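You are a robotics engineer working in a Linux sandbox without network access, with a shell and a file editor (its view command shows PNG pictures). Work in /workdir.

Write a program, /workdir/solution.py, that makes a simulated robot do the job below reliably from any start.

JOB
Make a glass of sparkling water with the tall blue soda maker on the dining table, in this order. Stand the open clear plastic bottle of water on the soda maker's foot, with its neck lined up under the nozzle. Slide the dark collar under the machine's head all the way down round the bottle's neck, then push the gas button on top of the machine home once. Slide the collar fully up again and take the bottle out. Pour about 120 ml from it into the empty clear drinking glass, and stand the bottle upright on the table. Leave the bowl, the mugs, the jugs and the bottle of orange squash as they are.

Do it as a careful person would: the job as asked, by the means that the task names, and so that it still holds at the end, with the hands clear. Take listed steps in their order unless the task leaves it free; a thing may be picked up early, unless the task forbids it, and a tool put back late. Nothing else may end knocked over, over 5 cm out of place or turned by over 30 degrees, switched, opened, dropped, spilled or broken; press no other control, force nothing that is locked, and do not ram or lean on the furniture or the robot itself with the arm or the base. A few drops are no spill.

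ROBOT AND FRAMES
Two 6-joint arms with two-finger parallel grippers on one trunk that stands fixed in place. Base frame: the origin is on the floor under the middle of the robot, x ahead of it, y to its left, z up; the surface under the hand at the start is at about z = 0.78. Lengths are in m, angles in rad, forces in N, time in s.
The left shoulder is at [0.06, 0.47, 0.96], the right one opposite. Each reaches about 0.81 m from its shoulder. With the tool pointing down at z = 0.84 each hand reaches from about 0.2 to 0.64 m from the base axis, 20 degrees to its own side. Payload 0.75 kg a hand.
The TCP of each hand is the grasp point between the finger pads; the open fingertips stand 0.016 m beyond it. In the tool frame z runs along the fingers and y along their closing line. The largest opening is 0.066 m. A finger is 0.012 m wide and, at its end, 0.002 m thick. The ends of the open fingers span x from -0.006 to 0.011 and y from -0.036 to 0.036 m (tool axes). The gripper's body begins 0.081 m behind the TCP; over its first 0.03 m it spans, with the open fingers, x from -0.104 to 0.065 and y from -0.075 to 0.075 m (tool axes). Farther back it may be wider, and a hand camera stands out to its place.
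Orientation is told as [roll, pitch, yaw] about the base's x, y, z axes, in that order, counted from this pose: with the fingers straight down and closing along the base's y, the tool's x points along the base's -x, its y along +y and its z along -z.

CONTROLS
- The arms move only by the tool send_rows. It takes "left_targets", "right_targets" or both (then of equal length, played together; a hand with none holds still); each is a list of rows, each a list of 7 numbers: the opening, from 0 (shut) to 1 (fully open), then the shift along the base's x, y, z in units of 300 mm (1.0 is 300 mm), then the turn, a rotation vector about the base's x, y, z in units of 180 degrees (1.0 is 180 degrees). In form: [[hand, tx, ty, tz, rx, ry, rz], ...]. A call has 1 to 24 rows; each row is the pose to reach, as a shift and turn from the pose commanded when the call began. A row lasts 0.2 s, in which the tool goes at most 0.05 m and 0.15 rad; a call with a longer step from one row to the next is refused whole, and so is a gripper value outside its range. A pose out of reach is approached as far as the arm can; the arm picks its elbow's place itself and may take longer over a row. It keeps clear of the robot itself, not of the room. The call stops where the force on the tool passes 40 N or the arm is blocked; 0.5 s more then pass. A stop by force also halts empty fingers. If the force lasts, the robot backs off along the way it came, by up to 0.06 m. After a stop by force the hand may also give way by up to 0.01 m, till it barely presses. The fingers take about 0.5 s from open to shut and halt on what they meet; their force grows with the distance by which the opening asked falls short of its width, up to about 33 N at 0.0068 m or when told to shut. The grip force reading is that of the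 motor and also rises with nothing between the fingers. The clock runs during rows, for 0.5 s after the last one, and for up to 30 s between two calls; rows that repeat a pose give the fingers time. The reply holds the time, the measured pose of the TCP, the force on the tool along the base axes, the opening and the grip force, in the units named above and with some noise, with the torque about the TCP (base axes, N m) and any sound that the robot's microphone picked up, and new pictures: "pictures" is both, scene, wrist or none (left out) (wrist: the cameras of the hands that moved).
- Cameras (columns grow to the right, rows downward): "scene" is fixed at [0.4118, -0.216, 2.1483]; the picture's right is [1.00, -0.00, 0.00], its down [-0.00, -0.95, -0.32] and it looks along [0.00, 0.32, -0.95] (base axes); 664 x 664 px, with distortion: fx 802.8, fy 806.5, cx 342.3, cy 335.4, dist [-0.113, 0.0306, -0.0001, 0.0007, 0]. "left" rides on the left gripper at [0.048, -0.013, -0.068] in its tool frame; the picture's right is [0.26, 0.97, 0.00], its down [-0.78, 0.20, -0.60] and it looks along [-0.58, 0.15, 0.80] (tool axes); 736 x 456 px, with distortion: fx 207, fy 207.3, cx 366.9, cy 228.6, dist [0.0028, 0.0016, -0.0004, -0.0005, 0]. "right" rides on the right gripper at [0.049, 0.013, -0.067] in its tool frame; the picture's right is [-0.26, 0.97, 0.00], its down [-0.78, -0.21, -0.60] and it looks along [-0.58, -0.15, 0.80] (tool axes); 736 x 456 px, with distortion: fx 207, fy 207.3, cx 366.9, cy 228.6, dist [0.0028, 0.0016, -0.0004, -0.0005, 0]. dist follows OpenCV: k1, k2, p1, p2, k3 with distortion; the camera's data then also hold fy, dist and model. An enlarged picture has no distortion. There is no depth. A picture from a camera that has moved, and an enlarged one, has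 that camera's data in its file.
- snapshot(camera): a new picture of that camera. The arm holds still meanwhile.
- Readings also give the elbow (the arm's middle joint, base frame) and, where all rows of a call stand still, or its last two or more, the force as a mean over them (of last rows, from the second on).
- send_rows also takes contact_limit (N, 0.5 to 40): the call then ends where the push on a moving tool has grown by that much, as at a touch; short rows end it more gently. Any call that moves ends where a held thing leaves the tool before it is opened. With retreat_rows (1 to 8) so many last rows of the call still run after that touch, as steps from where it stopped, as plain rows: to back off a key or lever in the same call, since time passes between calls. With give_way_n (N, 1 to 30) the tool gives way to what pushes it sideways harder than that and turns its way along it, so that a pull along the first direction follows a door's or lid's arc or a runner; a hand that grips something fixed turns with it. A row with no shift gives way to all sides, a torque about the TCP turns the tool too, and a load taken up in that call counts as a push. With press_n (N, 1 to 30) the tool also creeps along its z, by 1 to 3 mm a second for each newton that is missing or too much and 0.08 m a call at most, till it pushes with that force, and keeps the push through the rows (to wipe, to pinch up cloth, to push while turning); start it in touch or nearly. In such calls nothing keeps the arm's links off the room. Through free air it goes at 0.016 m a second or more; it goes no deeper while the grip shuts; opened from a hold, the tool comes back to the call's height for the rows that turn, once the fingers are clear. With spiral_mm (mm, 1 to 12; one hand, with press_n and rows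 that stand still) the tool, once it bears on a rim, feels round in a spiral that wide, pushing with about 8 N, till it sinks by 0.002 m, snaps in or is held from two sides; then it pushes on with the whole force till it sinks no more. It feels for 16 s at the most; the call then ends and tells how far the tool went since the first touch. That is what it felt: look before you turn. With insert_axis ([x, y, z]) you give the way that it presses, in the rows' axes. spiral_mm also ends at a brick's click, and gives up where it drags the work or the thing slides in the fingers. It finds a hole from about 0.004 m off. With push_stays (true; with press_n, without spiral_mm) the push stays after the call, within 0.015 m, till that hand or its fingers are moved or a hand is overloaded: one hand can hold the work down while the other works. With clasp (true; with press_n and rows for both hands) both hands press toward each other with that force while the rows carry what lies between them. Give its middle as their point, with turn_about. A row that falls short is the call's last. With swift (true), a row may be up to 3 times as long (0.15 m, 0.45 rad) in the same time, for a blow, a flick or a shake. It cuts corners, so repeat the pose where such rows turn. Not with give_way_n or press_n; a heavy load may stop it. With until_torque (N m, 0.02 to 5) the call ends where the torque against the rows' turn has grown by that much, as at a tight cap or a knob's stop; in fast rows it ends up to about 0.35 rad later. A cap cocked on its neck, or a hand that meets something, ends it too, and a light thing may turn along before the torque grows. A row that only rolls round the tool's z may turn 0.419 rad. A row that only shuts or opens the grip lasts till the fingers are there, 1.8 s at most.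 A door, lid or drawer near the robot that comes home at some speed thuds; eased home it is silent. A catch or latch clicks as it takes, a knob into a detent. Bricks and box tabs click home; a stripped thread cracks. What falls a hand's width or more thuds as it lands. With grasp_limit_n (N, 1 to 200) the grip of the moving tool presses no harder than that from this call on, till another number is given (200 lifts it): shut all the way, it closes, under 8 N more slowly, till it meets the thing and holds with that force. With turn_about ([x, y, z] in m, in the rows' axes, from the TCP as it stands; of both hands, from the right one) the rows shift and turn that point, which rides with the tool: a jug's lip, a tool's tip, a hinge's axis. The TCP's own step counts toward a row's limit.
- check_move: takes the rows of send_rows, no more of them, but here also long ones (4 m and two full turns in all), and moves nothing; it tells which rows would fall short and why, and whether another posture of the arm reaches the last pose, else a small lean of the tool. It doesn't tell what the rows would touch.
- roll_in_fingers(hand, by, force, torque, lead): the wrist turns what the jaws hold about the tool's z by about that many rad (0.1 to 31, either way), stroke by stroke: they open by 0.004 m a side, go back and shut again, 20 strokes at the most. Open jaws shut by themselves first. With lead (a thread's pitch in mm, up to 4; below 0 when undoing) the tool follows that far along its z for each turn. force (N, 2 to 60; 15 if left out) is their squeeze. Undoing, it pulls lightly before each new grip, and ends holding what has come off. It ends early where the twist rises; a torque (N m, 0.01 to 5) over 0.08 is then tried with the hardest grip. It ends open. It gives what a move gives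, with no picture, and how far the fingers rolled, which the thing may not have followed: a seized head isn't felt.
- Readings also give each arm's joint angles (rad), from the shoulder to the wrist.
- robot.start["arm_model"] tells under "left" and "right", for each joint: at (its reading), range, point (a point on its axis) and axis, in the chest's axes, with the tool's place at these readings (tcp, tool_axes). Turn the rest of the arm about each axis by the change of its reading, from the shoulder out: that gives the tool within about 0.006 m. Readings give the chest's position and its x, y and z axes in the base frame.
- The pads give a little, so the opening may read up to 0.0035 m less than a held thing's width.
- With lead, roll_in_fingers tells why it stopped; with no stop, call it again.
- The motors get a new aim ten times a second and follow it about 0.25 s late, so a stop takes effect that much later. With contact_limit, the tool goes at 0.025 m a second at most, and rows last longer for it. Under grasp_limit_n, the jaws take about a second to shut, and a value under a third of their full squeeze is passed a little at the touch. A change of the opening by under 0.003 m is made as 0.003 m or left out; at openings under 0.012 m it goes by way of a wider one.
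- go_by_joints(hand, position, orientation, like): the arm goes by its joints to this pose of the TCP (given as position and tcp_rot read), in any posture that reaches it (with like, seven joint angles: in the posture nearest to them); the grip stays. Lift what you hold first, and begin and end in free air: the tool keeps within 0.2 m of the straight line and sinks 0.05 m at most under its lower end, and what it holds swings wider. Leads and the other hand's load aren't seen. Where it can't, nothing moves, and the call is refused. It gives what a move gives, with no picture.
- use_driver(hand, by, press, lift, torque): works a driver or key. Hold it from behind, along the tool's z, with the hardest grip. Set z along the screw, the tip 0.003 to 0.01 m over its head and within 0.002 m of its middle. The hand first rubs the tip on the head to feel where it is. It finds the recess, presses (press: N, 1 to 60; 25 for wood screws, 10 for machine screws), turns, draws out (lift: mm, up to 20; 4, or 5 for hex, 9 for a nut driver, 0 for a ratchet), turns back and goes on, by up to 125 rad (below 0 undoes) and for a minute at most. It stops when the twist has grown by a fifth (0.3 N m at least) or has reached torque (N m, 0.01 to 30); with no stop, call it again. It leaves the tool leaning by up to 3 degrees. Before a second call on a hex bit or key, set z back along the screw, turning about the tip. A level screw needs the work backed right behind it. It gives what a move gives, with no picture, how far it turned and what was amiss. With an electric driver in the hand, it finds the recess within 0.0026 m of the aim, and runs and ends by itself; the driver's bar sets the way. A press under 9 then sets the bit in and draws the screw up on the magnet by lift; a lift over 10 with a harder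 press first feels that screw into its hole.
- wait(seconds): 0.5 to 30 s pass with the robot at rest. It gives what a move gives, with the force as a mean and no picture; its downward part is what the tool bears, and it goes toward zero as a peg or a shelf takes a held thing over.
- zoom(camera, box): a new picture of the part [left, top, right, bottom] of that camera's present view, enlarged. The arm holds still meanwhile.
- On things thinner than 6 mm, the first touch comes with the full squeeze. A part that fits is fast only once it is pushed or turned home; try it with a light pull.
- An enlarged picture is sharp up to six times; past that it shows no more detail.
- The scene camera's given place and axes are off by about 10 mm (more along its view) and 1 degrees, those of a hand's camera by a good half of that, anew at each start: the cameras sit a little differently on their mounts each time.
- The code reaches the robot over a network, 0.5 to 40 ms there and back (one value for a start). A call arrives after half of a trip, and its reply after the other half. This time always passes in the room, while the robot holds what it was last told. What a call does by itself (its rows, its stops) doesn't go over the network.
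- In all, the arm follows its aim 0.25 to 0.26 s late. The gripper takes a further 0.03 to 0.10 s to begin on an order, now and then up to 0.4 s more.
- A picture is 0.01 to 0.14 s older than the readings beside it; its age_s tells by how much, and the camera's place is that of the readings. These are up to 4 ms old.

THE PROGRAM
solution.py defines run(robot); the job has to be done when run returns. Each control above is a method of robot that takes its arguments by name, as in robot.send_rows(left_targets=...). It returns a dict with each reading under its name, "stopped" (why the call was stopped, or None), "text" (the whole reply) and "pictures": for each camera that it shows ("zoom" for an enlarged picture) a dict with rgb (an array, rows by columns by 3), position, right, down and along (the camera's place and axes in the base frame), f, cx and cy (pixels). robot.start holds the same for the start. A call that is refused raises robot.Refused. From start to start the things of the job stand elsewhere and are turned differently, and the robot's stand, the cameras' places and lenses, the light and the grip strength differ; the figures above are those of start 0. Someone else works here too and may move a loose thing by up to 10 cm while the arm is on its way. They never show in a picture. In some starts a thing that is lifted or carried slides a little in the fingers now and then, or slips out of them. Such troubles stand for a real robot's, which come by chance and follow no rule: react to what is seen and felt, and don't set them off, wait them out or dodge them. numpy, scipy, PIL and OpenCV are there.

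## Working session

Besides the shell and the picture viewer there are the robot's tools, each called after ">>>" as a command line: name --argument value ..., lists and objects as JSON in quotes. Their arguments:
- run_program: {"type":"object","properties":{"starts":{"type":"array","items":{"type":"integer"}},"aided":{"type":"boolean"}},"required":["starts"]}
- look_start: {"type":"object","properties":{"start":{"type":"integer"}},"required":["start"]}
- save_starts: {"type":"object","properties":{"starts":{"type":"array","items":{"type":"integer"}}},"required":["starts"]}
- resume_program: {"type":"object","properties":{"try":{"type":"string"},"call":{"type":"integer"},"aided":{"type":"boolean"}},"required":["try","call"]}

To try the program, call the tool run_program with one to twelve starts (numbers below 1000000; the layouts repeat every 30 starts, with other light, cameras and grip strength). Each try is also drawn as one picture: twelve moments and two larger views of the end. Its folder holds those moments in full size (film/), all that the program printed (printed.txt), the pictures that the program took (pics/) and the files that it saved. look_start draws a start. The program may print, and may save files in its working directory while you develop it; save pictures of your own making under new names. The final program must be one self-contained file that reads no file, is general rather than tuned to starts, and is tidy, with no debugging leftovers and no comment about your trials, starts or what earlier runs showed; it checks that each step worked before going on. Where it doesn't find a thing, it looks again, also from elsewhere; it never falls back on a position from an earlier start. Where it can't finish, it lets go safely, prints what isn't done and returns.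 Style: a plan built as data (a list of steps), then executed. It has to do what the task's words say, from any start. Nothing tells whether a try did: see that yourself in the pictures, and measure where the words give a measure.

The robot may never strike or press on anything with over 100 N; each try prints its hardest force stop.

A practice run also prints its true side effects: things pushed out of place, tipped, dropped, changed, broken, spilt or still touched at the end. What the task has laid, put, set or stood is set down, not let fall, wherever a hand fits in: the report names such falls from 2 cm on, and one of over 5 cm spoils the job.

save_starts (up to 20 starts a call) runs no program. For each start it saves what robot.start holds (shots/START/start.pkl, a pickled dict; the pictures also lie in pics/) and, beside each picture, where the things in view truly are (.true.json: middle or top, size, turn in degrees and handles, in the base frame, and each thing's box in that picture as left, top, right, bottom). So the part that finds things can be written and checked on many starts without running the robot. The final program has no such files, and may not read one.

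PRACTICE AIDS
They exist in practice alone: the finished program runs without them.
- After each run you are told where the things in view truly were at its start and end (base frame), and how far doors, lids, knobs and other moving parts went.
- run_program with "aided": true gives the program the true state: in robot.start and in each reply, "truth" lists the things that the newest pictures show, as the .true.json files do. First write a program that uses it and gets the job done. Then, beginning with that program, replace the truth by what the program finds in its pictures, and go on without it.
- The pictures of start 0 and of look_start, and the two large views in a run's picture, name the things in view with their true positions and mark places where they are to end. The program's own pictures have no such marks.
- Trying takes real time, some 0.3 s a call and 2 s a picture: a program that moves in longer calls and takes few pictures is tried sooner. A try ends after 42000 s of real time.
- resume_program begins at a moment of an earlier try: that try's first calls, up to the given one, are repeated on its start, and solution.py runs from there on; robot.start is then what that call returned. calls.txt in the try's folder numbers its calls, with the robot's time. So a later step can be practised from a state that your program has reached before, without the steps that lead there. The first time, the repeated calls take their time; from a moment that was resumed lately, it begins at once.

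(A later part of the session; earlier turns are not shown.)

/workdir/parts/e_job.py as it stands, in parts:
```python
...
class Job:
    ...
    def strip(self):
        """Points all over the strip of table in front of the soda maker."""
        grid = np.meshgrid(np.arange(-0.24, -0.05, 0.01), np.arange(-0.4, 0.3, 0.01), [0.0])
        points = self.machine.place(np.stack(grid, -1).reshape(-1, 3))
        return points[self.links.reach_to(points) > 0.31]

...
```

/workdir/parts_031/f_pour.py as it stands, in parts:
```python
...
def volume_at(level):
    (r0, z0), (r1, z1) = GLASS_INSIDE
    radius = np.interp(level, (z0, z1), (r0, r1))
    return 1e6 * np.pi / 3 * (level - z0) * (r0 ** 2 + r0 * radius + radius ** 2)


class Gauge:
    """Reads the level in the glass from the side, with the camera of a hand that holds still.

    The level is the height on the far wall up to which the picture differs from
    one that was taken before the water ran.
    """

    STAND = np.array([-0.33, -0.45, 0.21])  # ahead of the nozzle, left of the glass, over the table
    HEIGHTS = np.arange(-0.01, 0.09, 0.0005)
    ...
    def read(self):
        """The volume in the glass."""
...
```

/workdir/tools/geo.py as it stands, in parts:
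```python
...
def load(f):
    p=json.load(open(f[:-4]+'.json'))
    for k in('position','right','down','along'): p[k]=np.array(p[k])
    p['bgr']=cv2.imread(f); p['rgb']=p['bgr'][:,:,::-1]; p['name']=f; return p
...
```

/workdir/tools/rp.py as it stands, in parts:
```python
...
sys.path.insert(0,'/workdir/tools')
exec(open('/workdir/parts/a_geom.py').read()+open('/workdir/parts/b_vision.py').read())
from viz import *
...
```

>>> run_program --starts '[16,13,14,15,18,19,20,23,24,25,26,27]' --aided true

```text
start 16: the program ran to its end; ended at 481 s after 478 calls; force stops 0; side effects: none; picture: runs/033_start16/film.png
truly, at the start (base frame, m): soda bottle middle [0.434, -0.045, 0.894], turned -58.0 degrees; soda maker's seat top [0.59, 0.3, 0.795], turned -90.0 degrees; soda maker collar middle [0.585, 0.3, 1.15], slid to 0.0006 (shut 0.0, open 0.095); soda maker gas button middle [0.61, 0.3, 1.236], slid to -0.0 (shut 0.0, open 0.004); juice glass middle [0.407, 0.322, 0.828], turned -86.0 degrees; dining table top [0.44, 0.02, 0.78], turned 90.0 degrees; soda maker middle [0.625, 0.3, 1.006], turned -90.0 degrees
truly, at the end (base frame, m): soda bottle middle [0.424, 0.166, 0.894], turned -41.0 degrees; soda maker's seat top [0.574, 0.3, 0.795], turned -90.0 degrees; soda maker collar middle [0.568, 0.3, 1.151], slid to 0.0001 (shut 0.0, open 0.095); soda maker gas button middle [0.594, 0.3, 1.236], slid to -0.0 (shut 0.0, open 0.004); juice glass middle [0.407, 0.322, 0.828], turned -86.0 degrees; dining table top [0.44, 0.02, 0.78], turned 90.0 degrees
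truly, parts that move: soda maker collar slides from 0 (shut) to 95 (open) mm: 0.6 at the start, -0 to 95 on the way, 0.1 at the end; soda maker gas button slides from 0 (shut) to 4 (open) mm: -0 at the start, -0 to 4 on the way, -0 at the end; salad spinner lid turns from 0 (shut) to 105 (open) degrees: -0 at the start, -0 to -0 on the way, -0 at the end; salad spinner basket turns from 0 (shut) to 360 (open) degrees: -0 at the start, -0 to -0 on the way, -0 at the end; salad spinner crank turns from 0 (shut) to 360 (open) degrees: -0 at the start, -0 to -0 on the way, -0 at the end
t475 move<let_go<set_down<stand_bottle<carry_out [-266.2, -29.2, 214.2] F[11, -6, -9] pitch -0.6 roll 0.4 op 0.0656
470 t476 swing<rise<park<stand_bottle<carry_out [-247.1, -44.9, 333.1] F[2, -3, -10] pitch 5.4 roll 6.3 op 0.0656
471 t478 swing<rise<park<stand_bottle<carry_out [-220.0, 339.1, 335.3] F[2, 0, -4] pitch 5.2 roll 6.1 op 0.0656
   472 locate ('bottle',) -> 1.0 [0.62, 0.62, 0.62] base [-150.1, -134.9, 0.2] bottle true [-150.0, -134.0, 114.0] tilt 0 err [-0.1, -1.0, 0.2]; glass true [-167.0, 22.0, 48.0] tilt 0 err [0.5, -1.0, -0.3]; collar 0.0001/-0.0005
Done: stand the bottle on the table.
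473 t480 swing<rise<park<AFTER [-220.1, 340.0, 336.1] F[2, 3, -4] pitch 5.1 roll 6.0 op 0.0656
474 t480 swing<rise<park<AFTER [-219.9, 339.7, 336.3] F[4, 1, -4] pitch 5.0 roll 5.9 op 0.0656
   475 locate ('glass',) -> 1.0 [0.86, 0.86, 0.86] bottle true [-150.0, -134.0, 114.0] tilt 0 err [-0.1, -1.0, 0.2]; glass true [-167.0, 22.0, 48.0] tilt 0 err [0.4, -0.8, -0.3]; collar 0.0001/-0.0005

start 13: the program ran to its end; ended at 328 s after 321 calls; force stops 0; side effects: none; picture: runs/033_start13/film.png
truly, at the start (base frame, m): soda bottle middle [0.4, 0.077, 0.894], turned 79.0 degrees; soda maker's seat top [0.59, 0.2, 0.795], turned -90.0 degrees; soda maker collar middle [0.585, 0.2, 1.15], slid to 0.0006 (shut 0.0, open 0.095); soda maker gas button middle [0.61, 0.2, 1.236], slid to -0.0 (shut 0.0, open 0.004); juice glass middle [0.35, 0.435, 0.828], turned -90.0 degrees; dining table top [0.44, -0.08, 0.78], turned 90.0 degrees
truly, at the end (base frame, m): soda bottle middle [0.422, 0.289, 0.894], turned 102.0 degrees; soda maker's seat top [0.588, 0.198, 0.795], turned -89.0 degrees; soda maker collar middle [0.583, 0.198, 1.151], slid to 0.0001 (shut 0.0, open 0.095); soda maker gas button middle [0.608, 0.199, 1.236], slid to -0.0 (shut 0.0, open 0.004); juice glass middle [0.35, 0.435, 0.828], turned -90.0 degrees; dining table top [0.44, -0.08, 0.78], turned 90.0 degrees
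truly, parts that move: soda maker collar slides from 0 (shut) to 95 (open) mm: 0.6 at the start, -0 to 95 on the way, 0.1 at the end; soda maker gas button slides from 0 (shut) to 4 (open) mm: -0 at the start, -0 to 4 on the way, -0 at the end; salad spinner crank turns from 0 (shut) to 360 (open) degrees: -0 at the start, -0 to -0 on the way, -0 at the end; salad spinner lid turns from 0 (shut) to 105 (open) degrees: -0 at the start, -0 to -0 on the way, -0 at the end; salad spinner basket turns from 0 (shut) to 360 (open) degrees: -0 at the start, -0 to -0 on the way, -0 at the end
01/-0.0015
312 t322 move<let_go<set_down<stand_bottle<carry_out [-249.7, 135.6, 214.9] F[12, -4, -11] pitch -3.5 roll 3.4 op 0.066
313 t324 swing<rise<park<stand_bottle<carry_out [-220.6, 121.6, 332.4] F[4, -2, -11] pitch 5.1 roll 6.1 op 0.066
314 t325 swing<rise<park<stand_bottle<carry_out [-228.1, 441.8, 336.0] F[9, 4, 0] pitch 5.0 roll 6.0 op 0.066
   315 locate ('bottle',) -> 1.0 [0.79, 0.79, 0.78] base [-165.0, 93.1, 0.1] bottle true [-166.0, 91.0, 114.0] tilt 0 err [1.1, 2.1, 0.1]; glass true [-238.0, 237.0, 48.0] tilt 0 err [2.3, 2.5, -0.5]; collar 0.0001/-0.0015
Done: stand the bottle on the table.
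316 t327 swing<rise<park<AFTER [-228.6, 442.3, 336.1] F[6, 4, -7] pitch 4.9 roll 5.9 op 0.066
317 t327 swing<rise<park<AFTER [-228.5, 442.4, 336.4] F[8, 4, -7] pitch 5.0 roll 5.9 op 0.066
   318 locate ('glass',) -> 1.0 [0.82, 0.82, 0.82] bottle true [-166.0, 91.0, 114.0] tilt 0 err [1.1, 2.1, 0.1]; glass true [-238.0, 237.0, 48.0] tilt 0 err [2.3, 2.8, -0.5]; collar 0.0001/-0.0015

start 14: the program ran to its end; ended at 357 s after 333 calls; force stops 0; side effects: none; picture: runs/033_start14/film.png
truly, at the start (base frame, m): soda bottle middle [0.381, 0.001, 0.894], turned 150.0 degrees; soda maker's seat top [0.59, 0.2, 0.795], turned -90.0 degrees; soda maker collar middle [0.585, 0.2, 1.15], slid to 0.0006 (shut 0.0, open 0.095); soda maker gas button middle [0.61, 0.2, 1.236], slid to -0.0 (shut 0.0, open 0.004); juice glass middle [0.343, 0.259, 0.828], turned -50.0 degrees; dining table top [0.44, -0.08, 0.78], turned 90.0 degrees
truly, at the end (base frame, m): soda bottle middle [0.386, 0.112, 0.894], turned 160.0 degrees; soda maker's seat top [0.589, 0.198, 0.795], turned -89.0 degrees; soda maker collar middle [0.584, 0.198, 1.151], slid to 0.0001 (shut 0.0, open 0.095); soda maker gas button middle [0.609, 0.198, 1.236], slid to -0.0 (shut 0.0, open 0.004); juice glass middle [0.343, 0.259, 0.828], turned -50.0 degrees; dining table top [0.44, -0.08, 0.78], turned 90.0 degrees
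truly, parts that move: soda maker collar slides from 0 (shut) to 95 (open) mm: 0.6 at the start, -0 to 95 on the way, 0.1 at the end; soda maker gas button slides from 0 (shut) to 4 (open) mm: -0 at the start, -0 to 4 on the way, -0 at the end; salad spinner crank turns from 0 (shut) to 360 (open) degrees: -0 at the start, -0 to -0 on the way, -0 at the end; salad spinner lid turns from 0 (shut) to 105 (open) degrees: -0 at the start, -0 to -0 on the way, -0 at the end; salad spinner basket turns from 0 (shut) to 360 (open) degrees: -0 at the start, -0 to -0 on the way, -0 at the end
.0008
324 t350 move<let_go<set_down<stand_bottle<carry_out [-313.6, 41.0, 215.6] F[7, -9, -9] pitch -2.5 roll 2.4 op 0.0658
325 t352 swing<rise<park<stand_bottle<carry_out [-297.1, 23.0, 333.7] F[3, -3, -10] pitch 5.2 roll 5.4 op 0.0658
326 t354 swing<rise<park<stand_bottle<carry_out [-228.1, 446.3, 336.2] F[7, 5, -6] pitch 4.9 roll 5.1 op 0.0658
   327 locate ('bottle',) -> 1.0 [0.81, 0.81, 0.81] base [-205.0, -83.8, 0.3] bottle true [-203.0, -86.0, 114.0] tilt 0 err [-2.0, 2.3, 0.3]; glass true [-246.0, 61.0, 48.0] tilt 0 err [0.2, 3.5, -0.4]; collar 0.0001/-0.0008
Done: stand the bottle on the table.
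328 t355 swing<rise<park<AFTER [-228.5, 446.8, 336.2] F[6, 5, -7] pitch 5.0 roll 5.2 op 0.0658
329 t356 swing<rise<park<AFTER [-228.3, 446.6, 336.4] F[6, 1, -5] pitch 5.0 roll 5.2 op 0.0658
   330 locate ('glass',) -> 1.0 [0.82, 0.82, 0.82] bottle true [-203.0, -86.0, 114.0] tilt 0 err [-2.0, 2.3, 0.3]; glass true [-246.0, 61.0, 48.0] tilt 0 err [0.3, 3.4, -0.4]; collar 0.0001/-0.0008

start 15: the program ran to its end; ended at 343 s after 335 calls; force stops 0; side effects: none; picture: runs/033_start15/film.png
truly, at the start (base frame, m): soda bottle middle [0.346, 0.047, 0.894], turned -57.0 degrees; soda maker's seat top [0.59, 0.25, 0.795], turned -90.0 degrees; soda maker collar middle [0.585, 0.25, 1.15], slid to 0.0006 (shut 0.0, open 0.095); soda maker gas button middle [0.61, 0.25, 1.236], slid to -0.0 (shut 0.0, open 0.004); juice glass middle [0.326, 0.349, 0.828], turned -91.0 degrees; dining table top [0.44, -0.03, 0.78], turned 90.0 degrees
truly, at the end (base frame, m): soda bottle middle [0.37, 0.201, 0.894], turned -41.0 degrees; soda maker's seat top [0.58, 0.248, 0.795], turned -90.0 degrees; soda maker collar middle [0.575, 0.248, 1.151], slid to 0.0001 (shut 0.0, open 0.095); soda maker gas button middle [0.6, 0.249, 1.236], slid to -0.0 (shut 0.0, open 0.004); juice glass middle [0.326, 0.349, 0.828], turned -91.0 degrees; dining table top [0.44, -0.03, 0.78], turned 90.0 degrees
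truly, parts that move: soda maker collar slides from 0 (shut) to 95 (open) mm: 0.6 at the start, -0 to 95 on the way, 0.1 at the end; soda maker gas button slides from 0 (shut) to 4 (open) mm: -0 at the start, -0 to 4 on the way, -0 at the end; salad spinner crank turns from 0 (shut) to 360 (open) degrees: -0 at the start, -0 to -0 on the way, -0 at the end; salad spinner lid turns from 0 (shut) to 105 (open) degrees: -0 at the start, -0 to -0 on the way, -0 at the end
336 move<let_go<set_down<stand_bottle<carry_out [-286.5, 29.6, 217.1] F[7, -10, -10] pitch -4.7 roll 5.9 op 0.0659
327 t338 swing<rise<park<stand_bottle<carry_out [-260.8, 8.7, 332.6] F[4, -3, -11] pitch 5.1 roll 5.8 op 0.0659
328 t340 swing<rise<park<stand_bottle<carry_out [-225.5, 394.3, 336.4] F[-4, -3, -5] pitch 4.8 roll 5.7 op 0.0659
   329 locate ('bottle',) -> 1.0 [0.75, 0.75, 0.75] base [-211.2, -45.6, 0.2] bottle true [-210.0, -47.0, 114.0] tilt 0 err [-1.2, 1.5, 0.2]; glass true [-254.0, 101.0, 48.0] tilt 0 err [-0.8, 1.5, -0.4]; collar 0.0001/-0.0009
Done: stand the bottle on the table.
330 t342 swing<rise<park<AFTER [-224.9, 394.0, 337.3] F[-2, -3, -1] pitch 4.6 roll 5.4 op 0.0659
331 t343 swing<rise<park<AFTER [-226.4, 395.7, 336.8] F[-2, -1, -9] pitch 4.9 roll 5.5 op 0.0659
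   332 locate ('glass',) -> 1.0 [0.88, 0.88, 0.88] bottle true [-210.0, -47.0, 114.0] tilt 0 err [-1.2, 1.5, 0.2]; glass true [-254.0, 101.0, 48.0] tilt 0 err [-0.6, 1.5, -0.4]; collar 0.0001/-0.0009

start 18: the program ran to its end; ended at 382 s after 365 calls; force stops 0; side effects: none; picture: runs/033_start18/film.png
truly, at the start (base frame, m): soda bottle middle [0.451, -0.059, 0.894], turned 25.0 degrees; soda maker's seat top [0.59, 0.2, 0.795], turned -90.0 degrees; soda maker collar middle [0.585, 0.2, 1.15], slid to 0.0006 (shut 0.0, open 0.095); soda maker gas button middle [0.61, 0.2, 1.236], slid to -0.0 (shut 0.0, open 0.004); juice glass middle [0.378, 0.376, 0.828], turned 77.0 degrees; dining table top [0.44, -0.08, 0.78], turned 90.0 degrees
truly, at the end (base frame, m): soda bottle middle [0.408, 0.225, 0.894], turned 43.0 degrees; soda maker's seat top [0.578, 0.198, 0.795], turned -90.0 degrees; soda maker collar middle [0.573, 0.198, 1.151], slid to 0.0 (shut 0.0, open 0.095); soda maker gas button middle [0.598, 0.198, 1.236], slid to -0.0 (shut 0.0, open 0.004); juice glass middle [0.378, 0.376, 0.828], turned 77.0 degrees; dining table top [0.44, -0.08, 0.78], turned 90.0 degrees
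truly, parts that move: soda maker collar slides from 0 (shut) to 95 (open) mm: 0.6 at the start, -0 to 95 on the way, 0 at the end; soda maker gas button slides from 0 (shut) to 4 (open) mm: -0 at the start, -0 to 4 on the way, -0 at the end; salad spinner lid turns from 0 (shut) to 105 (open) degrees: -0 at the start, -0 to -0 on the way, -0 at the end; salad spinner crank turns from 0 (shut) to 360 (open) degrees: -0 at the start, -0 to -0 on the way, -0 at the end; salad spinner basket turns from 0 (shut) to 360 (open) degrees: -0 at the start, -0 to -0 on the way, -0 at the end
0/-0.0003
356 t376 move<let_go<set_down<stand_bottle<carry_out [-264.4, 99.4, 218.6] F[8, -9, -15] pitch -3.0 roll 2.8 op 0.0658
357 t378 swing<rise<park<stand_bottle<carry_out [-236.4, 81.2, 333.2] F[4, -1, -11] pitch 5.1 roll 6.0 op 0.0658
358 t380 swing<rise<park<stand_bottle<carry_out [-219.1, 442.0, 338.2] F[-7, -5, -6] pitch 4.6 roll 5.6 op 0.0658
   359 locate ('bottle',) -> 1.0 [0.65, 0.65, 0.65] base [-170.4, 28.6, 0.1] bottle true [-170.0, 27.0, 114.0] tilt 0 err [-0.4, 1.5, 0.1]; glass true [-200.0, 178.0, 48.0] tilt 0 err [1.2, 0.8, -0.4]; collar 0.0/-0.0003
Done: stand the bottle on the table.
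360 t381 swing<rise<park<AFTER [-219.2, 442.8, 338.8] F[-3, 0, -7] pitch 4.5 roll 5.4 op 0.0658
361 t382 swing<rise<park<AFTER [-219.2, 442.7, 338.9] F[-2, -2, -4] pitch 4.5 roll 5.5 op 0.0658
   362 locate ('glass',) -> 1.0 [0.9, 0.9, 0.9] bottle true [-170.0, 27.0, 114.0] tilt 0 err [-0.4, 1.5, 0.1]; glass true [-200.0, 178.0, 48.0] tilt 0 err [1.1, 0.9, -0.4]; collar 0.0/-0.0003

start 19: the program ran to its end; ended at 376 s after 370 calls; force stops 0; side effects: none; picture: runs/033_start19/film.png
truly, at the start (base frame, m): soda bottle middle [0.368, -0.103, 0.894], turned 143.0 degrees; soda maker's seat top [0.59, 0.2, 0.795], turned -90.0 degrees; soda maker collar middle [0.585, 0.2, 1.15], slid to 0.0006 (shut 0.0, open 0.095); soda maker gas button middle [0.61, 0.2, 1.236], slid to -0.0 (shut 0.0, open 0.004); juice glass middle [0.528, 0.429, 0.828], turned -115.0 degrees; dining table top [0.44, -0.08, 0.78], turned 90.0 degrees
truly, at the end (base frame, m): soda bottle middle [0.448, 0.32, 0.894], turned -178.0 degrees; soda maker's seat top [0.588, 0.195, 0.795], turned -88.0 degrees; soda maker collar middle [0.583, 0.195, 1.151], slid to 0.0001 (shut 0.0, open 0.095); soda maker gas button middle [0.608, 0.196, 1.236], slid to -0.0 (shut 0.0, open 0.004); juice glass middle [0.528, 0.429, 0.828], turned -115.0 degrees; dining table top [0.44, -0.08, 0.78], turned 90.0 degrees
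truly, parts that move: soda maker collar slides from 0 (shut) to 95 (open) mm: 0.6 at the start, -0 to 95 on the way, 0.1 at the end; soda maker gas button slides from 0 (shut) to 4 (open) mm: -0 at the start, -0 to 4 on the way, -0 at the end; salad spinner lid turns from 0 (shut) to 105 (open) degrees: -0 at the start, -0 to -0 on the way, -0 at the end
015
361 t370 move<let_go<set_down<stand_bottle<carry_out [-240.9, 167.9, 214.6] F[12, -2, -14] pitch -0.1 roll 4.0 op 0.0656
362 t372 swing<rise<park<stand_bottle<carry_out [-211.5, 154.6, 334.4] F[4, -1, -10] pitch 5.0 roll 9.1 op 0.0656
363 t374 swing<rise<park<stand_bottle<carry_out [-221.5, 444.8, 339.0] F[8, 3, -5] pitch 4.6 roll 9.1 op 0.0656
   364 locate ('bottle',) -> 1.0 [0.69, 0.68, 0.43] base [-137.5, 130.2, 0.3] bottle true [-140.0, 125.0, 114.0] tilt 0 err [2.6, 5.1, 0.3]; glass true [-60.0, 234.0, 48.0] tilt 0 err [7.2, 1.4, -0.2]; collar 0.0001/-0.0015
Done: stand the bottle on the table.
365 t375 swing<rise<park<AFTER [-222.1, 445.6, 338.5] F[4, 4, -3] pitch 4.8 roll 9.0 op 0.0656
366 t376 swing<rise<park<AFTER [-221.8, 445.2, 338.7] F[7, 1, -6] pitch 4.8 roll 9.0 op 0.0656
   367 locate ('glass',) -> 1.0 [0.83, 0.82, 0.83] bottle true [-140.0, 125.0, 114.0] tilt 0 err [2.6, 5.1, 0.3]; glass true [-60.0, 234.0, 48.0] tilt 0 err [7.3, 1.6, -0.2]; collar 0.0001/-0.0015

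start 20: the program ran to its end; ended at 329 s after 321 calls; force stops 0; side effects: none; picture: runs/033_start20/film.png
truly, at the start (base frame, m): soda bottle middle [0.344, 0.104, 0.894], turned -146.0 degrees; soda maker's seat top [0.59, 0.2, 0.795], turned -90.0 degrees; soda maker collar middle [0.585, 0.2, 1.15], slid to 0.0006 (shut 0.0, open 0.095); soda maker gas button middle [0.61, 0.2, 1.236], slid to -0.0 (shut 0.0, open 0.004); juice glass middle [0.492, 0.397, 0.828], turned -131.0 degrees; dining table top [0.44, -0.08, 0.78], turned 90.0 degrees
truly, at the end (base frame, m): soda bottle middle [0.404, 0.245, 0.894], turned -127.0 degrees; soda maker's seat top [0.574, 0.198, 0.795], turned -89.0 degrees; soda maker collar middle [0.569, 0.198, 1.151], slid to 0.0 (shut 0.0, open 0.095); soda maker gas button middle [0.594, 0.198, 1.236], slid to -0.0 (shut 0.0, open 0.004); juice glass middle [0.492, 0.397, 0.828], turned -131.0 degrees; dining table top [0.44, -0.08, 0.78], turned 90.0 degrees
truly, parts that move: soda maker collar slides from 0 (shut) to 95 (open) mm: 0.6 at the start, -0 to 95 on the way, 0 at the end; soda maker gas button slides from 0 (shut) to 4 (open) mm: -0 at the start, -0 to 4 on the way, -0 at the end; salad spinner crank turns from 0 (shut) to 360 (open) degrees: -0 at the start, -0 to -0 on the way, -0 at the end; salad spinner lid turns from 0 (shut) to 105 (open) degrees: -0 at the start, -0 to -0 on the way, -0 at the end; salad spinner basket turns from 0 (shut) to 360 (open) degrees: -0 at the start, -0 to -0 on the way, -0 at the end
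0/-0.0005
312 t322 move<let_go<set_down<stand_bottle<carry_out [-250.1, 107.2, 210.4] F[8, -9, -8] pitch -0.9 roll 1.9 op 0.0661
313 t324 swing<rise<park<stand_bottle<carry_out [-223.5, 90.5, 333.9] F[2, -2, -10] pitch 5.2 roll 5.2 op 0.0661
314 t326 swing<rise<park<stand_bottle<carry_out [-214.1, 451.5, 338.6] F[-5, -4, -2] pitch 4.4 roll 4.5 op 0.0661
   315 locate ('bottle',) -> 1.0 [0.83, 0.82, 0.83] base [-169.8, 49.0, 0.3] bottle true [-170.0, 47.0, 114.0] tilt 0 err [0.3, 2.1, 0.3]; glass true [-82.0, 199.0, 48.0] tilt 0 err [1.9, 0.6, -0.4]; collar 0.0/-0.0005
Done: stand the bottle on the table.
316 t327 swing<rise<park<AFTER [-214.1, 451.7, 339.4] F[-3, -3, -5] pitch 4.4 roll 4.6 op 0.0661
317 t328 swing<rise<park<AFTER [-214.0, 451.7, 339.6] F[-5, -6, -4] pitch 4.4 roll 4.7 op 0.0661
   318 locate ('glass',) -> 1.0 [0.84, 0.84, 0.84] bottle true [-170.0, 47.0, 114.0] tilt 0 err [0.3, 2.1, 0.3]; glass true [-82.0, 199.0, 48.0] tilt 0 err [2.2, 0.8, -0.4]; collar 0.0/-0.0005

start 23: the program ran to its end; ended at 359 s after 349 calls; force stops 0; side effects: none; picture: runs/033_start23/film.png
truly, at the start (base frame, m): soda bottle middle [0.354, 0.065, 0.894], turned -25.0 degrees; soda maker's seat top [0.59, 0.25, 0.795], turned -90.0 degrees; soda maker collar middle [0.585, 0.25, 1.15], slid to 0.0006 (shut 0.0, open 0.095); soda maker gas button middle [0.61, 0.25, 1.236], slid to -0.0 (shut 0.0, open 0.004); juice glass middle [0.446, 0.415, 0.828], turned -176.0 degrees; dining table top [0.44, -0.03, 0.78], turned 90.0 degrees; soda maker middle [0.625, 0.25, 1.006], turned -90.0 degrees
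truly, at the end (base frame, m): soda bottle middle [0.42, 0.267, 0.894], turned -4.0 degrees; soda maker's seat top [0.577, 0.238, 0.795], turned -94.0 degrees; soda maker collar middle [0.572, 0.238, 1.15], slid to 0.0012 (shut 0.0, open 0.095); soda maker gas button middle [0.597, 0.236, 1.236], slid to -0.0 (shut 0.0, open 0.004); juice glass middle [0.446, 0.415, 0.828], turned -176.0 degrees; dining table top [0.44, -0.03, 0.78], turned 90.0 degrees
truly, parts that move: soda maker collar slides from 0 (shut) to 95 (open) mm: 0.6 at the start, 0.4 to 95 on the way, 1.2 at the end; soda maker gas button slides from 0 (shut) to 4 (open) mm: -0 at the start, -0 to 4 on the way, -0 at the end; salad spinner crank turns from 0 (shut) to 360 (open) degrees: -0 at the start, -0 to -0 on the way, -0 at the end; salad spinner lid turns from 0 (shut) to 105 (open) degrees: -0 at the start, -0 to -0 on the way, -0 at the end; salad spinner basket turns from 0 (shut) to 360 (open) degrees: -0 at the start, -0 to -0 on the way, -0 at the end
53 move<let_go<set_down<stand_bottle<carry_out [-259.7, 59.7, 216.2] F[8, -8, -11] pitch 0.3 roll 1.2 op 0.0656
341 t355 swing<rise<park<stand_bottle<carry_out [-230.7, 46.6, 333.6] F[4, 0, -12] pitch 5.2 roll 6.3 op 0.0656
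342 t357 swing<rise<park<stand_bottle<carry_out [-254.0, 381.6, 339.7] F[-7, -4, -8] pitch 4.2 roll 5.4 op 0.0656
   343 locate ('bottle',) -> 1.0 [0.69, 0.69, 0.69] base [-160.2, 17.4, 0.1] bottle true [-157.0, 29.0, 114.0] tilt 0 err [-3.2, -11.5, 0.1]; glass true [-131.0, 177.0, 48.0] tilt 0 err [-14.3, -9.3, -0.6]; collar 0.0012/0.0014
Done: stand the bottle on the table.
344 t358 swing<rise<park<AFTER [-254.0, 382.0, 340.2] F[-4, -1, -2] pitch 4.3 roll 5.4 op 0.0656
345 t359 swing<rise<park<AFTER [-253.8, 381.8, 340.4] F[-8, -5, -1] pitch 4.2 roll 5.4 op 0.0656
   346 locate ('glass',) -> 1.0 [0.69, 0.68, 0.69] bottle true [-157.0, 29.0, 114.0] tilt 0 err [-3.2, -11.5, 0.1]; glass true [-131.0, 177.0, 48.0] tilt 0 err [-14.0, -9.3, -0.6]; collar 0.0012/0.0014

start 24: the program ran to its end; ended at 335 s after 327 calls; force stops 0; side effects: none; picture: runs/033_start24/film.png
truly, at the start (base frame, m): soda bottle middle [0.407, 0.026, 0.894], turned -131.0 degrees; soda maker's seat top [0.59, 0.2, 0.795], turned -90.0 degrees; soda maker collar middle [0.585, 0.2, 1.15], slid to 0.0006 (shut 0.0, open 0.095); soda maker gas button middle [0.61, 0.2, 1.236], slid to -0.0 (shut 0.0, open 0.004); juice glass middle [0.516, 0.399, 0.828], turned -100.0 degrees; dining table top [0.44, -0.08, 0.78], turned 90.0 degrees
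truly, at the end (base frame, m): soda bottle middle [0.411, 0.251, 0.894], turned -113.0 degrees; soda maker's seat top [0.579, 0.197, 0.795], turned -89.0 degrees; soda maker collar middle [0.573, 0.197, 1.151], slid to 0.0001 (shut 0.0, open 0.095); soda maker gas button middle [0.599, 0.198, 1.236], slid to -0.0 (shut 0.0, open 0.004); juice glass middle [0.516, 0.399, 0.828], turned -100.0 degrees; dining table top [0.44, -0.08, 0.78], turned 90.0 degrees
truly, parts that move: soda maker collar slides from 0 (shut) to 95 (open) mm: 0.6 at the start, -0 to 95 on the way, 0.1 at the end; soda maker gas button slides from 0 (shut) to 4 (open) mm: -0 at the start, -0 to 4 on the way, -0 at the end; salad spinner crank turns from 0 (shut) to 360 (open) degrees: -0 at the start, -0 to -0 on the way, -0 at the end; salad spinner lid turns from 0 (shut) to 105 (open) degrees: -0 at the start, -0 to -0 on the way, -0 at the end; salad spinner basket turns from 0 (shut) to 360 (open) degrees: -0 at the start, -0 to -0 on the way, -0 at the end
/-0.0008
318 t329 move<let_go<set_down<stand_bottle<carry_out [-249.0, 111.9, 216.3] F[10, -9, -10] pitch 3.4 roll 3.1 op 0.0658
319 t330 swing<rise<park<stand_bottle<carry_out [-222.3, 94.9, 332.5] F[2, -3, -12] pitch 5.3 roll 4.2 op 0.0658
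320 t332 swing<rise<park<stand_bottle<carry_out [-209.4, 438.4, 336.1] F[5, 4, -7] pitch 5.2 roll 4.4 op 0.0658
   321 locate ('bottle',) -> 1.0 [0.67, 0.67, 0.67] base [-166.9, 56.5, 0.2] bottle true [-168.0, 54.0, 114.0] tilt 0 err [1.2, 2.5, 0.2]; glass true [-63.0, 202.0, 48.0] tilt 0 err [3.8, 0.5, -0.3]; collar 0.0001/-0.0008
Done: stand the bottle on the table.
322 t334 swing<rise<park<AFTER [-209.8, 438.7, 336.4] F[4, 5, -3] pitch 5.2 roll 4.4 op 0.0658
323 t334 swing<rise<park<AFTER [-210.2, 439.5, 336.7] F[5, 2, -7] pitch 5.1 roll 4.3 op 0.0658
   324 locate ('glass',) -> 1.0 [0.62, 0.62, 0.62] bottle true [-168.0, 54.0, 114.0] tilt 0 err [1.2, 2.5, 0.2]; glass true [-63.0, 202.0, 48.0] tilt 0 err [3.7, 0.5, -0.3]; collar 0.0001/-0.0008

start 25: the program ran to its end; ended at 489 s after 458 calls; force stops 0; side effects: none; picture: runs/033_start25/film.png
truly, at the start (base frame, m): soda bottle middle [0.392, 0.071, 0.894], turned 30.0 degrees; soda maker's seat top [0.59, 0.2, 0.795], turned -90.0 degrees; soda maker collar middle [0.585, 0.2, 1.15], slid to 0.0006 (shut 0.0, open 0.095); soda maker gas button middle [0.61, 0.2, 1.236], slid to -0.0 (shut 0.0, open 0.004); juice glass middle [0.484, 0.333, 0.828], turned -70.0 degrees; dining table top [0.44, -0.08, 0.78], turned 90.0 degrees
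truly, at the end (base frame, m): soda bottle middle [0.418, 0.186, 0.894], turned 42.0 degrees; soda maker's seat top [0.586, 0.197, 0.795], turned -90.0 degrees; soda maker collar middle [0.581, 0.197, 1.15], slid to 0.0005 (shut 0.0, open 0.095); soda maker gas button middle [0.606, 0.198, 1.236], slid to -0.0 (shut 0.0, open 0.004); juice glass middle [0.484, 0.333, 0.828], turned -70.0 degrees; dining table top [0.44, -0.08, 0.78], turned 90.0 degrees
truly, parts that move: soda maker collar slides from 0 (shut) to 95 (open) mm: 0.6 at the start, 0 to 95 on the way, 0.5 at the end; soda maker gas button slides from 0 (shut) to 4 (open) mm: -0 at the start, -0 to 4 on the way, -0 at the end; salad spinner crank turns from 0 (shut) to 360 (open) degrees: -0 at the start, -0 to -0 on the way, -0 at the end; salad spinner lid turns from 0 (shut) to 105 (open) degrees: -0 at the start, -0 to -0 on the way, -0 at the end; salad spinner basket turns from 0 (shut) to 360 (open) degrees: -0 at the start, -0 to -0 on the way, -0 at the end
5
449 t483 move<let_go<set_down<stand_bottle<carry_out [-287.0, 85.2, 213.3] F[6, -9, -9] pitch -2.1 roll 2.2 op 0.0655
450 t484 swing<rise<park<stand_bottle<carry_out [-262.1, 66.3, 333.8] F[3, -2, -10] pitch 5.1 roll 6.4 op 0.0655
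451 t486 swing<rise<park<stand_bottle<carry_out [-234.2, 443.6, 336.8] F[5, 4, -5] pitch 5.1 roll 6.4 op 0.0655
   452 locate ('bottle',) -> 1.0 [0.81, 0.81, 0.81] base [-168.1, -10.9, 0.2] bottle true [-168.0, -11.0, 114.0] tilt 0 err [-0.1, -0.0, 0.2]; glass true [-102.0, 136.0, 48.0] tilt 0 err [0.3, -0.6, -0.2]; collar 0.0005/0.0005
Done: stand the bottle on the table.
453 t488 swing<rise<park<AFTER [-234.7, 444.7, 336.9] F[3, 1, -6] pitch 5.1 roll 6.4 op 0.0655
454 t489 swing<rise<park<AFTER [-234.4, 444.4, 337.3] F[4, 2, -8] pitch 5.0 roll 6.4 op 0.0655
   455 locate ('glass',) -> 1.0 [0.85, 0.85, 0.85] bottle true [-168.0, -11.0, 114.0] tilt 0 err [-0.1, -0.0, 0.3]; glass true [-102.0, 136.0, 48.0] tilt 0 err [0.4, -0.4, -0.2]; collar 0.0005/0.0005

start 26: the program ran to its end; ended at 439 s after 410 calls; force stops 0; side effects: none; picture: runs/033_start26/film.png
truly, at the start (base frame, m): soda bottle middle [0.481, -0.097, 0.894], turned -139.0 degrees; soda maker's seat top [0.59, 0.2, 0.795], turned -90.0 degrees; soda maker collar middle [0.585, 0.2, 1.15], slid to 0.0006 (shut 0.0, open 0.095); soda maker gas button middle [0.61, 0.2, 1.236], slid to -0.0 (shut 0.0, open 0.004); juice glass middle [0.479, 0.324, 0.828], turned -12.0 degrees; dining table top [0.44, -0.08, 0.78], turned 90.0 degrees
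truly, at the end (base frame, m): soda bottle middle [0.407, 0.174, 0.894], turned -106.0 degrees; soda maker's seat top [0.579, 0.199, 0.795], turned -90.0 degrees; soda maker collar middle [0.574, 0.199, 1.151], slid to 0.0001 (shut 0.0, open 0.095); soda maker gas button middle [0.599, 0.199, 1.236], slid to -0.0 (shut 0.0, open 0.004); juice glass middle [0.479, 0.324, 0.828], turned -12.0 degrees; dining table top [0.44, -0.08, 0.78], turned 90.0 degrees
truly, parts that move: soda maker collar slides from 0 (shut) to 95 (open) mm: 0.6 at the start, -0 to 95 on the way, 0.1 at the end; soda maker gas button slides from 0 (shut) to 4 (open) mm: -0 at the start, -0 to 4 on the way, -0 at the end; salad spinner lid turns from 0 (shut) to 105 (open) degrees: -0 at the start, -0 to -0 on the way, -0 at the end; salad spinner crank turns from 0 (shut) to 360 (open) degrees: -0 at the start, -0 to -0 on the way, -0 at the end; salad spinner basket turns from 0 (shut) to 360 (open) degrees: -0 at the start, -0 to -0 on the way, -0 at the end
0.0008
401 t433 move<let_go<set_down<stand_bottle<carry_out [-285.4, 74.4, 213.6] F[8, -10, -12] pitch 0.8 roll 2.9 op 0.066
402 t434 swing<rise<park<stand_bottle<carry_out [-261.1, 54.3, 333.2] F[2, -1, -11] pitch 5.1 roll 6.6 op 0.066
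403 t437 swing<rise<park<stand_bottle<carry_out [-222.7, 443.4, 335.1] F[2, 1, -9] pitch 5.0 roll 6.6 op 0.066
   404 locate ('bottle',) -> 1.0 [0.77, 0.77, 0.77] base [-172.8, -23.3, 0.3] bottle true [-172.0, -25.0, 114.0] tilt 0 err [-0.8, 1.8, 0.3]; glass true [-100.0, 125.0, 48.0] tilt 0 err [0.4, 1.0, -0.3]; collar 0.0001/-0.0008
Done: stand the bottle on the table.
405 t438 swing<rise<park<AFTER [-223.0, 444.5, 335.1] F[3, 2, -10] pitch 5.1 roll 6.6 op 0.066
406 t439 swing<rise<park<AFTER [-222.7, 443.9, 335.4] F[3, 1, -8] pitch 5.1 roll 6.6 op 0.066
   407 locate ('glass',) -> 1.0 [0.86, 0.86, 0.86] bottle true [-172.0, -25.0, 114.0] tilt 0 err [-0.8, 1.8, 0.3]; glass true [-100.0, 125.0, 48.0] tilt 0 err [0.5, 1.2, -0.3]; collar 0.0001/-0.0008

start 27: the program ran to its end; ended at 338 s after 323 calls; force stops 0; side effects: none; picture: runs/033_start27/film.png
truly, at the start (base frame, m): soda bottle middle [0.355, 0.085, 0.894], turned -70.0 degrees; soda maker's seat top [0.59, 0.2, 0.795], turned -90.0 degrees; soda maker collar middle [0.585, 0.2, 1.15], slid to 0.0006 (shut 0.0, open 0.095); soda maker gas button middle [0.61, 0.2, 1.236], slid to -0.0 (shut 0.0, open 0.004); juice glass middle [0.453, 0.443, 0.828], turned 170.0 degrees; dining table top [0.44, -0.08, 0.78], turned 90.0 degrees
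truly, at the end (base frame, m): soda bottle middle [0.433, 0.318, 0.894], turned -42.0 degrees; soda maker's seat top [0.58, 0.199, 0.795], turned -90.0 degrees; soda maker collar middle [0.575, 0.199, 1.151], slid to 0.0 (shut 0.0, open 0.095); soda maker gas button middle [0.6, 0.199, 1.236], slid to -0.0 (shut 0.0, open 0.004); juice glass middle [0.453, 0.443, 0.828], turned 170.0 degrees; dining table top [0.44, -0.08, 0.78], turned 90.0 degrees
truly, parts that move: soda maker collar slides from 0 (shut) to 95 (open) mm: 0.6 at the start, -0 to 95 on the way, 0 at the end; soda maker gas button slides from 0 (shut) to 4 (open) mm: -0 at the start, -0 to 4 on the way, -0 at the end; salad spinner crank turns from 0 (shut) to 360 (open) degrees: -0 at the start, -0 to -0 on the way, -0 at the end; salad spinner lid turns from 0 (shut) to 105 (open) degrees: -0 at the start, -0 to -0 on the way, -0 at the end; salad spinner basket turns from 0 (shut) to 360 (open) degrees: -0 at the start, -0 to -0 on the way, -0 at the end
2
314 t331 move<let_go<set_down<stand_bottle<carry_out [-238.1, 153.0, 215.6] F[9, -7, -12] pitch -0.9 roll 1.5 op 0.0659
315 t333 swing<rise<park<stand_bottle<carry_out [-209.8, 140.5, 333.8] F[2, -2, -10] pitch 5.1 roll 7.1 op 0.0659
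316 t335 swing<rise<park<stand_bottle<carry_out [-228.2, 443.9, 337.7] F[-5, -4, -5] pitch 4.8 roll 6.7 op 0.0659
   317 locate ('bottle',) -> 1.0 [0.83, 0.82, 0.83] base [-146.1, 119.9, 0.2] bottle true [-147.0, 119.0, 114.0] tilt 0 err [1.0, 1.0, 0.2]; glass true [-127.0, 244.0, 48.0] tilt 0 err [1.4, -0.1, -0.4]; collar 0.0/-0.0002
Done: stand the bottle on the table.
318 t336 swing<rise<park<AFTER [-228.7, 445.1, 339.3] F[-5, -2, -1] pitch 4.6 roll 6.5 op 0.0659
319 t337 swing<rise<park<AFTER [-228.5, 444.6, 339.7] F[-3, -4, -1] pitch 4.4 roll 6.4 op 0.0659
   320 locate ('glass',) -> 1.0 [0.82, 0.82, 0.82] bottle true [-147.0, 119.0, 114.0] tilt 0 err [1.0, 1.0, 0.2]; glass true [-127.0, 244.0, 48.0] tilt 0 err [1.7, 0.3, -0.4]; collar 0.0/-0.0002
```

```bash
cd /workdir; for r in runs/033_*; do echo "== $r"; grep -h "Trying\|Not done\|glass holds\|Traceback\|!!" $r/printed.txt | grep -v "click" | cut -c1-220; python3 - $r <<'E'
import sys,re
L=[l for l in open(sys.argv[1]+'/printed.txt') if l.strip()]
i=[k for k,l in enumerate(L) if l.startswith('Done: stand the bottle under')][0]
b=[l for l in L[:i] if 'bottle true' in l][-1]; print('   seated', re.search(r'base \[[^\]]*\]',b).group(0), re.search(r'bottle true \[[^\]]*\] tilt \d+',b).group(0))
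print('   gauge', [int(re.search(r'gauge (\d+)',l).group(1)) for l in L if '   gauge' in l][-14:], [re.search(r'tilt ([\d.]+)',l).group(1) for l in L if '   gauge' in l][-2])
E
done; ls tools/t_side.py tools/t_g3.py tools/t_gauge.py; cat tools/t_g3.py tools/t_gauge.py tools/t_side.py
```

```text
== runs/033_start13
The glass holds about 112 ml.
   seated base [0.0, 4.2, 15.3] bottle true [0.0, 5.0, 130.0] tilt 0
   gauge [0, 0, 8, 33, 32, 59, 52, 57, 75, 75, 81, 92, 112, 112] 89.2
== runs/033_start14
The glass holds about 121 ml.
   seated base [1.1, 1.6, 15.2] bottle true [1.0, 3.0, 130.0] tilt 0
   gauge [0, 2, 2, 28, 36, 41, 44, 54, 62, 76, 89, 103, 116, 121] 89.7
== runs/033_start15
The glass holds about 119 ml.
   seated base [3.1, 2.1, 15.0] bottle true [3.0, 2.0, 130.0] tilt 0
   gauge [0, 0, 18, 18, 18, 32, 48, 62, 69, 77, 94, 105, 115, 119] 89.3
== runs/033_start16
Trying to stand the bottle under the nozzle: the bottle's neck is not under the nozzle.
Trying to stand the bottle under the nozzle: the bottle's neck is not under the nozzle.
Trying to stand the bottle under the nozzle: the bottle's neck is not under the nozzle.
The glass holds about 122 ml.
   seated base [1.6, -1.0, 15.1] bottle true [1.0, -1.0, 130.0] tilt 0
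   gauge [108, 114, 109, 111, 109, 109, 109, 109, 109, 109, 109, 116, 122, 122] 89.9
== runs/033_start18
The glass holds about 121 ml.
   seated base [-0.8, 2.1, 15.0] bottle true [-1.0, 2.0, 130.0] tilt 0
   gauge [0, 0, 0, 2, 23, 29, 53, 57, 69, 77, 94, 105, 119, 121] 89.1
== runs/033_start19
The glass holds about 119 ml.
   seated base [1.9, -2.3, 15.2] bottle true [1.0, -1.0, 130.0] tilt 0
   gauge [0, 2, 31, 36, 54, 58, 67, 86, 90, 107, 107, 104, 123, 119] 91.2
== runs/033_start20
The glass holds about 122 ml.
   seated base [-3.5, 2.7, 15.3] bottle true [-4.0, 3.0, 130.0] tilt 0
   gauge [0, 0, 0, 2, 19, 29, 37, 43, 59, 66, 69, 96, 111, 122] 90.3
== runs/033_start23
The glass holds about 112 ml.
   seated base [0.7, -0.1, 14.8] bottle true [0.0, 0.0, 130.0] tilt 0
   gauge [2, 2, 2, 7, 12, 23, 37, 43, 57, 66, 82, 98, 114, 112] 90.4
== runs/033_start24
The glass holds about 118 ml.
   seated base [2.9, 1.0, 15.2] bottle true [3.0, 1.0, 130.0] tilt 0
   gauge [2, 16, 31, 43, 43, 49, 68, 86, 89, 98, 108, 112, 116, 118] 89.5
== runs/033_start25
Trying to pour 120 ml into the glass: the bottle has slid in the fingers.
Trying to pour 120 ml into the glass: the bottle has slid in the fingers.
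The glass holds about 119 ml.
   seated base [2.3, 2.3, 15.3] bottle true [2.0, 3.0, 130.0] tilt 0
   gauge [2, 4, 28, 39, 41, 41, 47, 68, 68, 90, 100, 104, 118, 119] 89.6
== runs/033_start26
31 t34 move<pick_up<fetch<reach_neck<pick_up<seat_bottle<carry_out [-110.6, -298.9, 251.4] F[1, 0, 3] pitch -1.8 roll 1.2 op 0.0 !! stopped in row 9 (right hand): the held thing left the tool; the commanded pose is now t
Trying to stand the bottle under the nozzle: stopped in row 9 (right hand): the held thing left the tool; the commanded pose is now the measured one.
The glass holds about 130 ml.
   seated base [2.8, 1.0, 15.3] bottle true [3.0, 1.0, 130.0] tilt 0
   gauge [10, 22, 28, 49, 67, 73, 85, 85, 93, 107, 109, 114, 125, 130] 89.8
== runs/033_start27
The glass holds about 118 ml.
   seated base [2.1, 1.0, 15.2] bottle true [2.0, 2.0, 130.0] tilt 0
   gauge [0, 0, 2, 23, 31, 35, 52, 59, 66, 72, 86, 103, 116, 118] 89.3
tools/t_g3.py
tools/t_gauge.py
tools/t_side.py
import sys; sys.path.insert(0,'/workdir/tools')
from rp import *
import os
src=open('/workdir/parts/f_pour.py').read(); exec(src[:src.index('class Pouring')])
if not os.path.exists('/tmp/walls.pkl'):
    D={}
    for d in sorted(glob.glob('/workdir/runs/02[78]_start*')):
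        R=Run(os.path.basename(d)); fr=[l for l in R.views if l['by'].startswith('close_up<picture') and 'AFTER' not in l['by']]
        z=[l['n'] for l in fr if 'zero' in l['by']]
        if not z: continue
        v,B,l=R.get(z[-1]); B.observe(v,'glass',.4); G=Gauge.__new__(Gauge); G.belief=B
        D[os.path.basename(d)]=(G.far_wall(v),[G.far_wall(R.get(l)[0]) for l in fr if l['n']>z[-1]])
    pickle.dump(D,open('/tmp/walls.pkl','wb'))
D=pickle.load(open('/tmp/walls.pkl','rb')); H=Gauge.HEIGHTS
def series(before,walls,agg,cap,nb,na,back=.004,thr=.015):
    level=.005; out=[]; k=np.ones((5,3),np.uint8)
    for wall in walls:
        wall=wall-np.median((wall-before)[H>level],axis=0)
        beyond=wall-np.clip(wall,cv2.erode(before,k),cv2.dilate(before,k))
        ch=agg(np.minimum(np.linalg.norm(beyond,axis=-1),cap),axis=1)*.15/cap
        c=np.r_[0,np.cumsum(np.pad(ch,40,mode='edge'))]; i=np.arange(len(H))+40
        steps=(c[i]-c[i-nb])/nb-(c[i+na]-c[i])/na
        steps*=(H>level-back)&(H<level+.02)
        if steps.max()>thr: level=max(H[steps.argmax()]-.001,.006)
        out.append(volume_at(level))
    return np.array(out)
if __name__=='__main__':
  for name,kw in dict(old=(np.median,.15,10,10),mean=(np.mean,.15,10,10),cap10=(np.median,.1,10,10),mean10=(np.mean,.1,10,10),mean07=(np.mean,.07,10,10),long=(np.median,.15,24,10),meanlong=(np.mean,.15,24,12),mean10long=(np.mean,.1,24,16),med10long=(np.median,.1,24,16)).items():
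    r=[];fin=[];last=[]
    for run,(b,w) in D.items():
        s=series(b,w,*kw); fin.append(s[-1]); last.append(s[-1]-s[-2]); t=s[:-1][s[:-1]>30]; r+=list(t[1:-1]-(t[2:]+t[:-2])/2)
        if run.endswith('42'): s42=s[-8:]
    print(f'{name:11s} rough {np.std(r):.1f} max {np.abs(r).max():.0f} after-run {np.mean(last):.1f}+-{np.std(last):.1f}',np.round(fin).astype(int),s42.round().astype(int))
import sys; sys.path.insert(0,'/workdir/tools')
from rp import *
src=open('/workdir/parts/f_pour.py').read().replace('        if steps.max() >','        self.changed, self.steps = changed, steps\n        if steps.max() >'); exec(src[:src.index('class Pouring')] if 'class Pouring' in src else src)
rows=[]
for a in sys.argv[1:]:
    run,ref=(a+':').split(':')[:2]; R=Run(run)
    fr=[l for l in R.views if l['by'].startswith('close_up<picture')]
    ref=int(ref) if ref else [l['n'] for l in fr if 'zero' in l['by']][0]
    v,B,l=R.get(ref); B.loosen('joints',.004); s=B.observe(v,'glass',.4)
    G=Gauge.__new__(Gauge); G.belief=B; G.level=GLASS_INSIDE[0][1]; G.before=G.far_wall(v); ims=[]; out=[]
    for l in fr:
        if l['n']<=ref or 'AFTER' in l['by']: continue
        v,_,_=R.get(l); G.picture=lambda:v; ml=G.read(); out.append(f"{l['n']}:{ml:.0f}({G.steps.max():.3f})")
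        w=(np.exp(G.far_wall(v))-20).clip(0,255).astype(np.uint8)[:,:,::-1]; P=np.full((len(w),20,3),255,np.uint8)
        for y,x in enumerate(G.changed): cv2.line(P,(0,y),(int(x*130),y),(0,0,0))
        im=np.ascontiguousarray(np.hstack([w,P])[::-1]); im=cv2.resize(im,None,fx=1,fy=1.5); y=int((G.HEIGHTS[-1]-G.level)/.0005*1.5); cv2.line(im,(30,y),(60,y),(0,0,255)); cv2.putText(im,str(l['n']),(0,10),0,.4,(0,0,255)); ims.append(im)
    print(run,'share',round(s,2),' '.join(out)); rows.append(np.hstack(ims[-26:]))
w=max(r.shape[1] for r in rows); cv2.imwrite('/workdir/view/a.png',np.vstack([np.pad(r,((0,0),(0,w-r.shape[1]),(0,0))) for r in rows]))
import sys; sys.path.insert(0,'/workdir/tools')
from rp import *
def side(B,v,us,hs,blur=.6):
    rel=B.relative(v,'glass'); eye=rel.inverse().p; across=np.cross(UP,unit(eye*(1,1,0)))
    return v.colours(v.project(rel.place(us[None,:,None]*across+hs[:,None,None]*UP)),blur)
if __name__=='__main__':
  cols=int(sys.argv[1]); px=float(sys.argv[2])/1000; u0,u1,h0,h1=np.array(sys.argv[3].split(','),float)/1000; ims=[];lab=[]
  for a in sys.argv[4:]:
    run,ns=a.split(':'); R=Run(run)
    for n in ns.split(','):
        v,B,l=R.get(int(n)); us=np.arange(u0,u1,px); hs=np.arange(h1,h0,-px)
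        im=side(B,v,us,hs,.3)[:,:,::-1].clip(0,255).astype(np.uint8).copy()
        for h in np.arange(0,h1,.01): y=int((h1-h)/px); cv2.line(im,(0,y),(10 if round(h*100)%5==0 else 4,y),(0,0,255))
        for u in (-.035,0,.035): x=int((u-u0)/px); y=int((h1-.095)/px); cv2.circle(im,(x,y),2,(0,0,255),-1)
        for u in (-.0285,0,.0285): x=int((u-u0)/px); y=int((h1)/px); cv2.circle(im,(x,y),2,(0,0,255),-1)
        ims.append(im); lab.append(f'{run[4:]} {n}')
  show(ims,cols,1,lab)
```

```bash
cd /workdir; for s in 13 14 15 16 18 19 20 23 24 25 26 27; do echo -n "033_start$s:"; python3 - $s <<'E'
import sys; sys.path.insert(0,'/workdir/tools')
import pickle
L=pickle.load(open(f'/workdir/runs/033_start{sys.argv[1]}/log.pkl','rb'))['log']
print([l['n'] for l in L if l['k']=='view' and l['by'].startswith('close_up<picture')][-1])
E
done > /tmp/last.txt; cat /tmp/last.txt | tr '\n' ' '; python3 tools/t_side.py 6 0.35 -45,45,-10,105 $(cat /tmp/last.txt); python3 - <<'E'
import sys; sys.path.insert(0,'/workdir/tools')
exec(open('/workdir/parts/a_geom.py').read()); s=open('/workdir/parts/f_pour.py').read(); exec(s[:s.index('class Gauge')])
print([(h,round(volume_at(h/1000))) for h in range(44,60,2)])
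E
```

```text
033_start13:320 033_start14:332 033_start15:334 033_start16:477 033_start18:364 033_start19:369 033_start20:320 033_start23:348 033_start24:326 033_start25:457 033_start26:409 033_start27:322 [(44, 96), (46, 101), (48, 107), (50, 112), (52, 118), (54, 123), (56, 129), (58, 135)]
```

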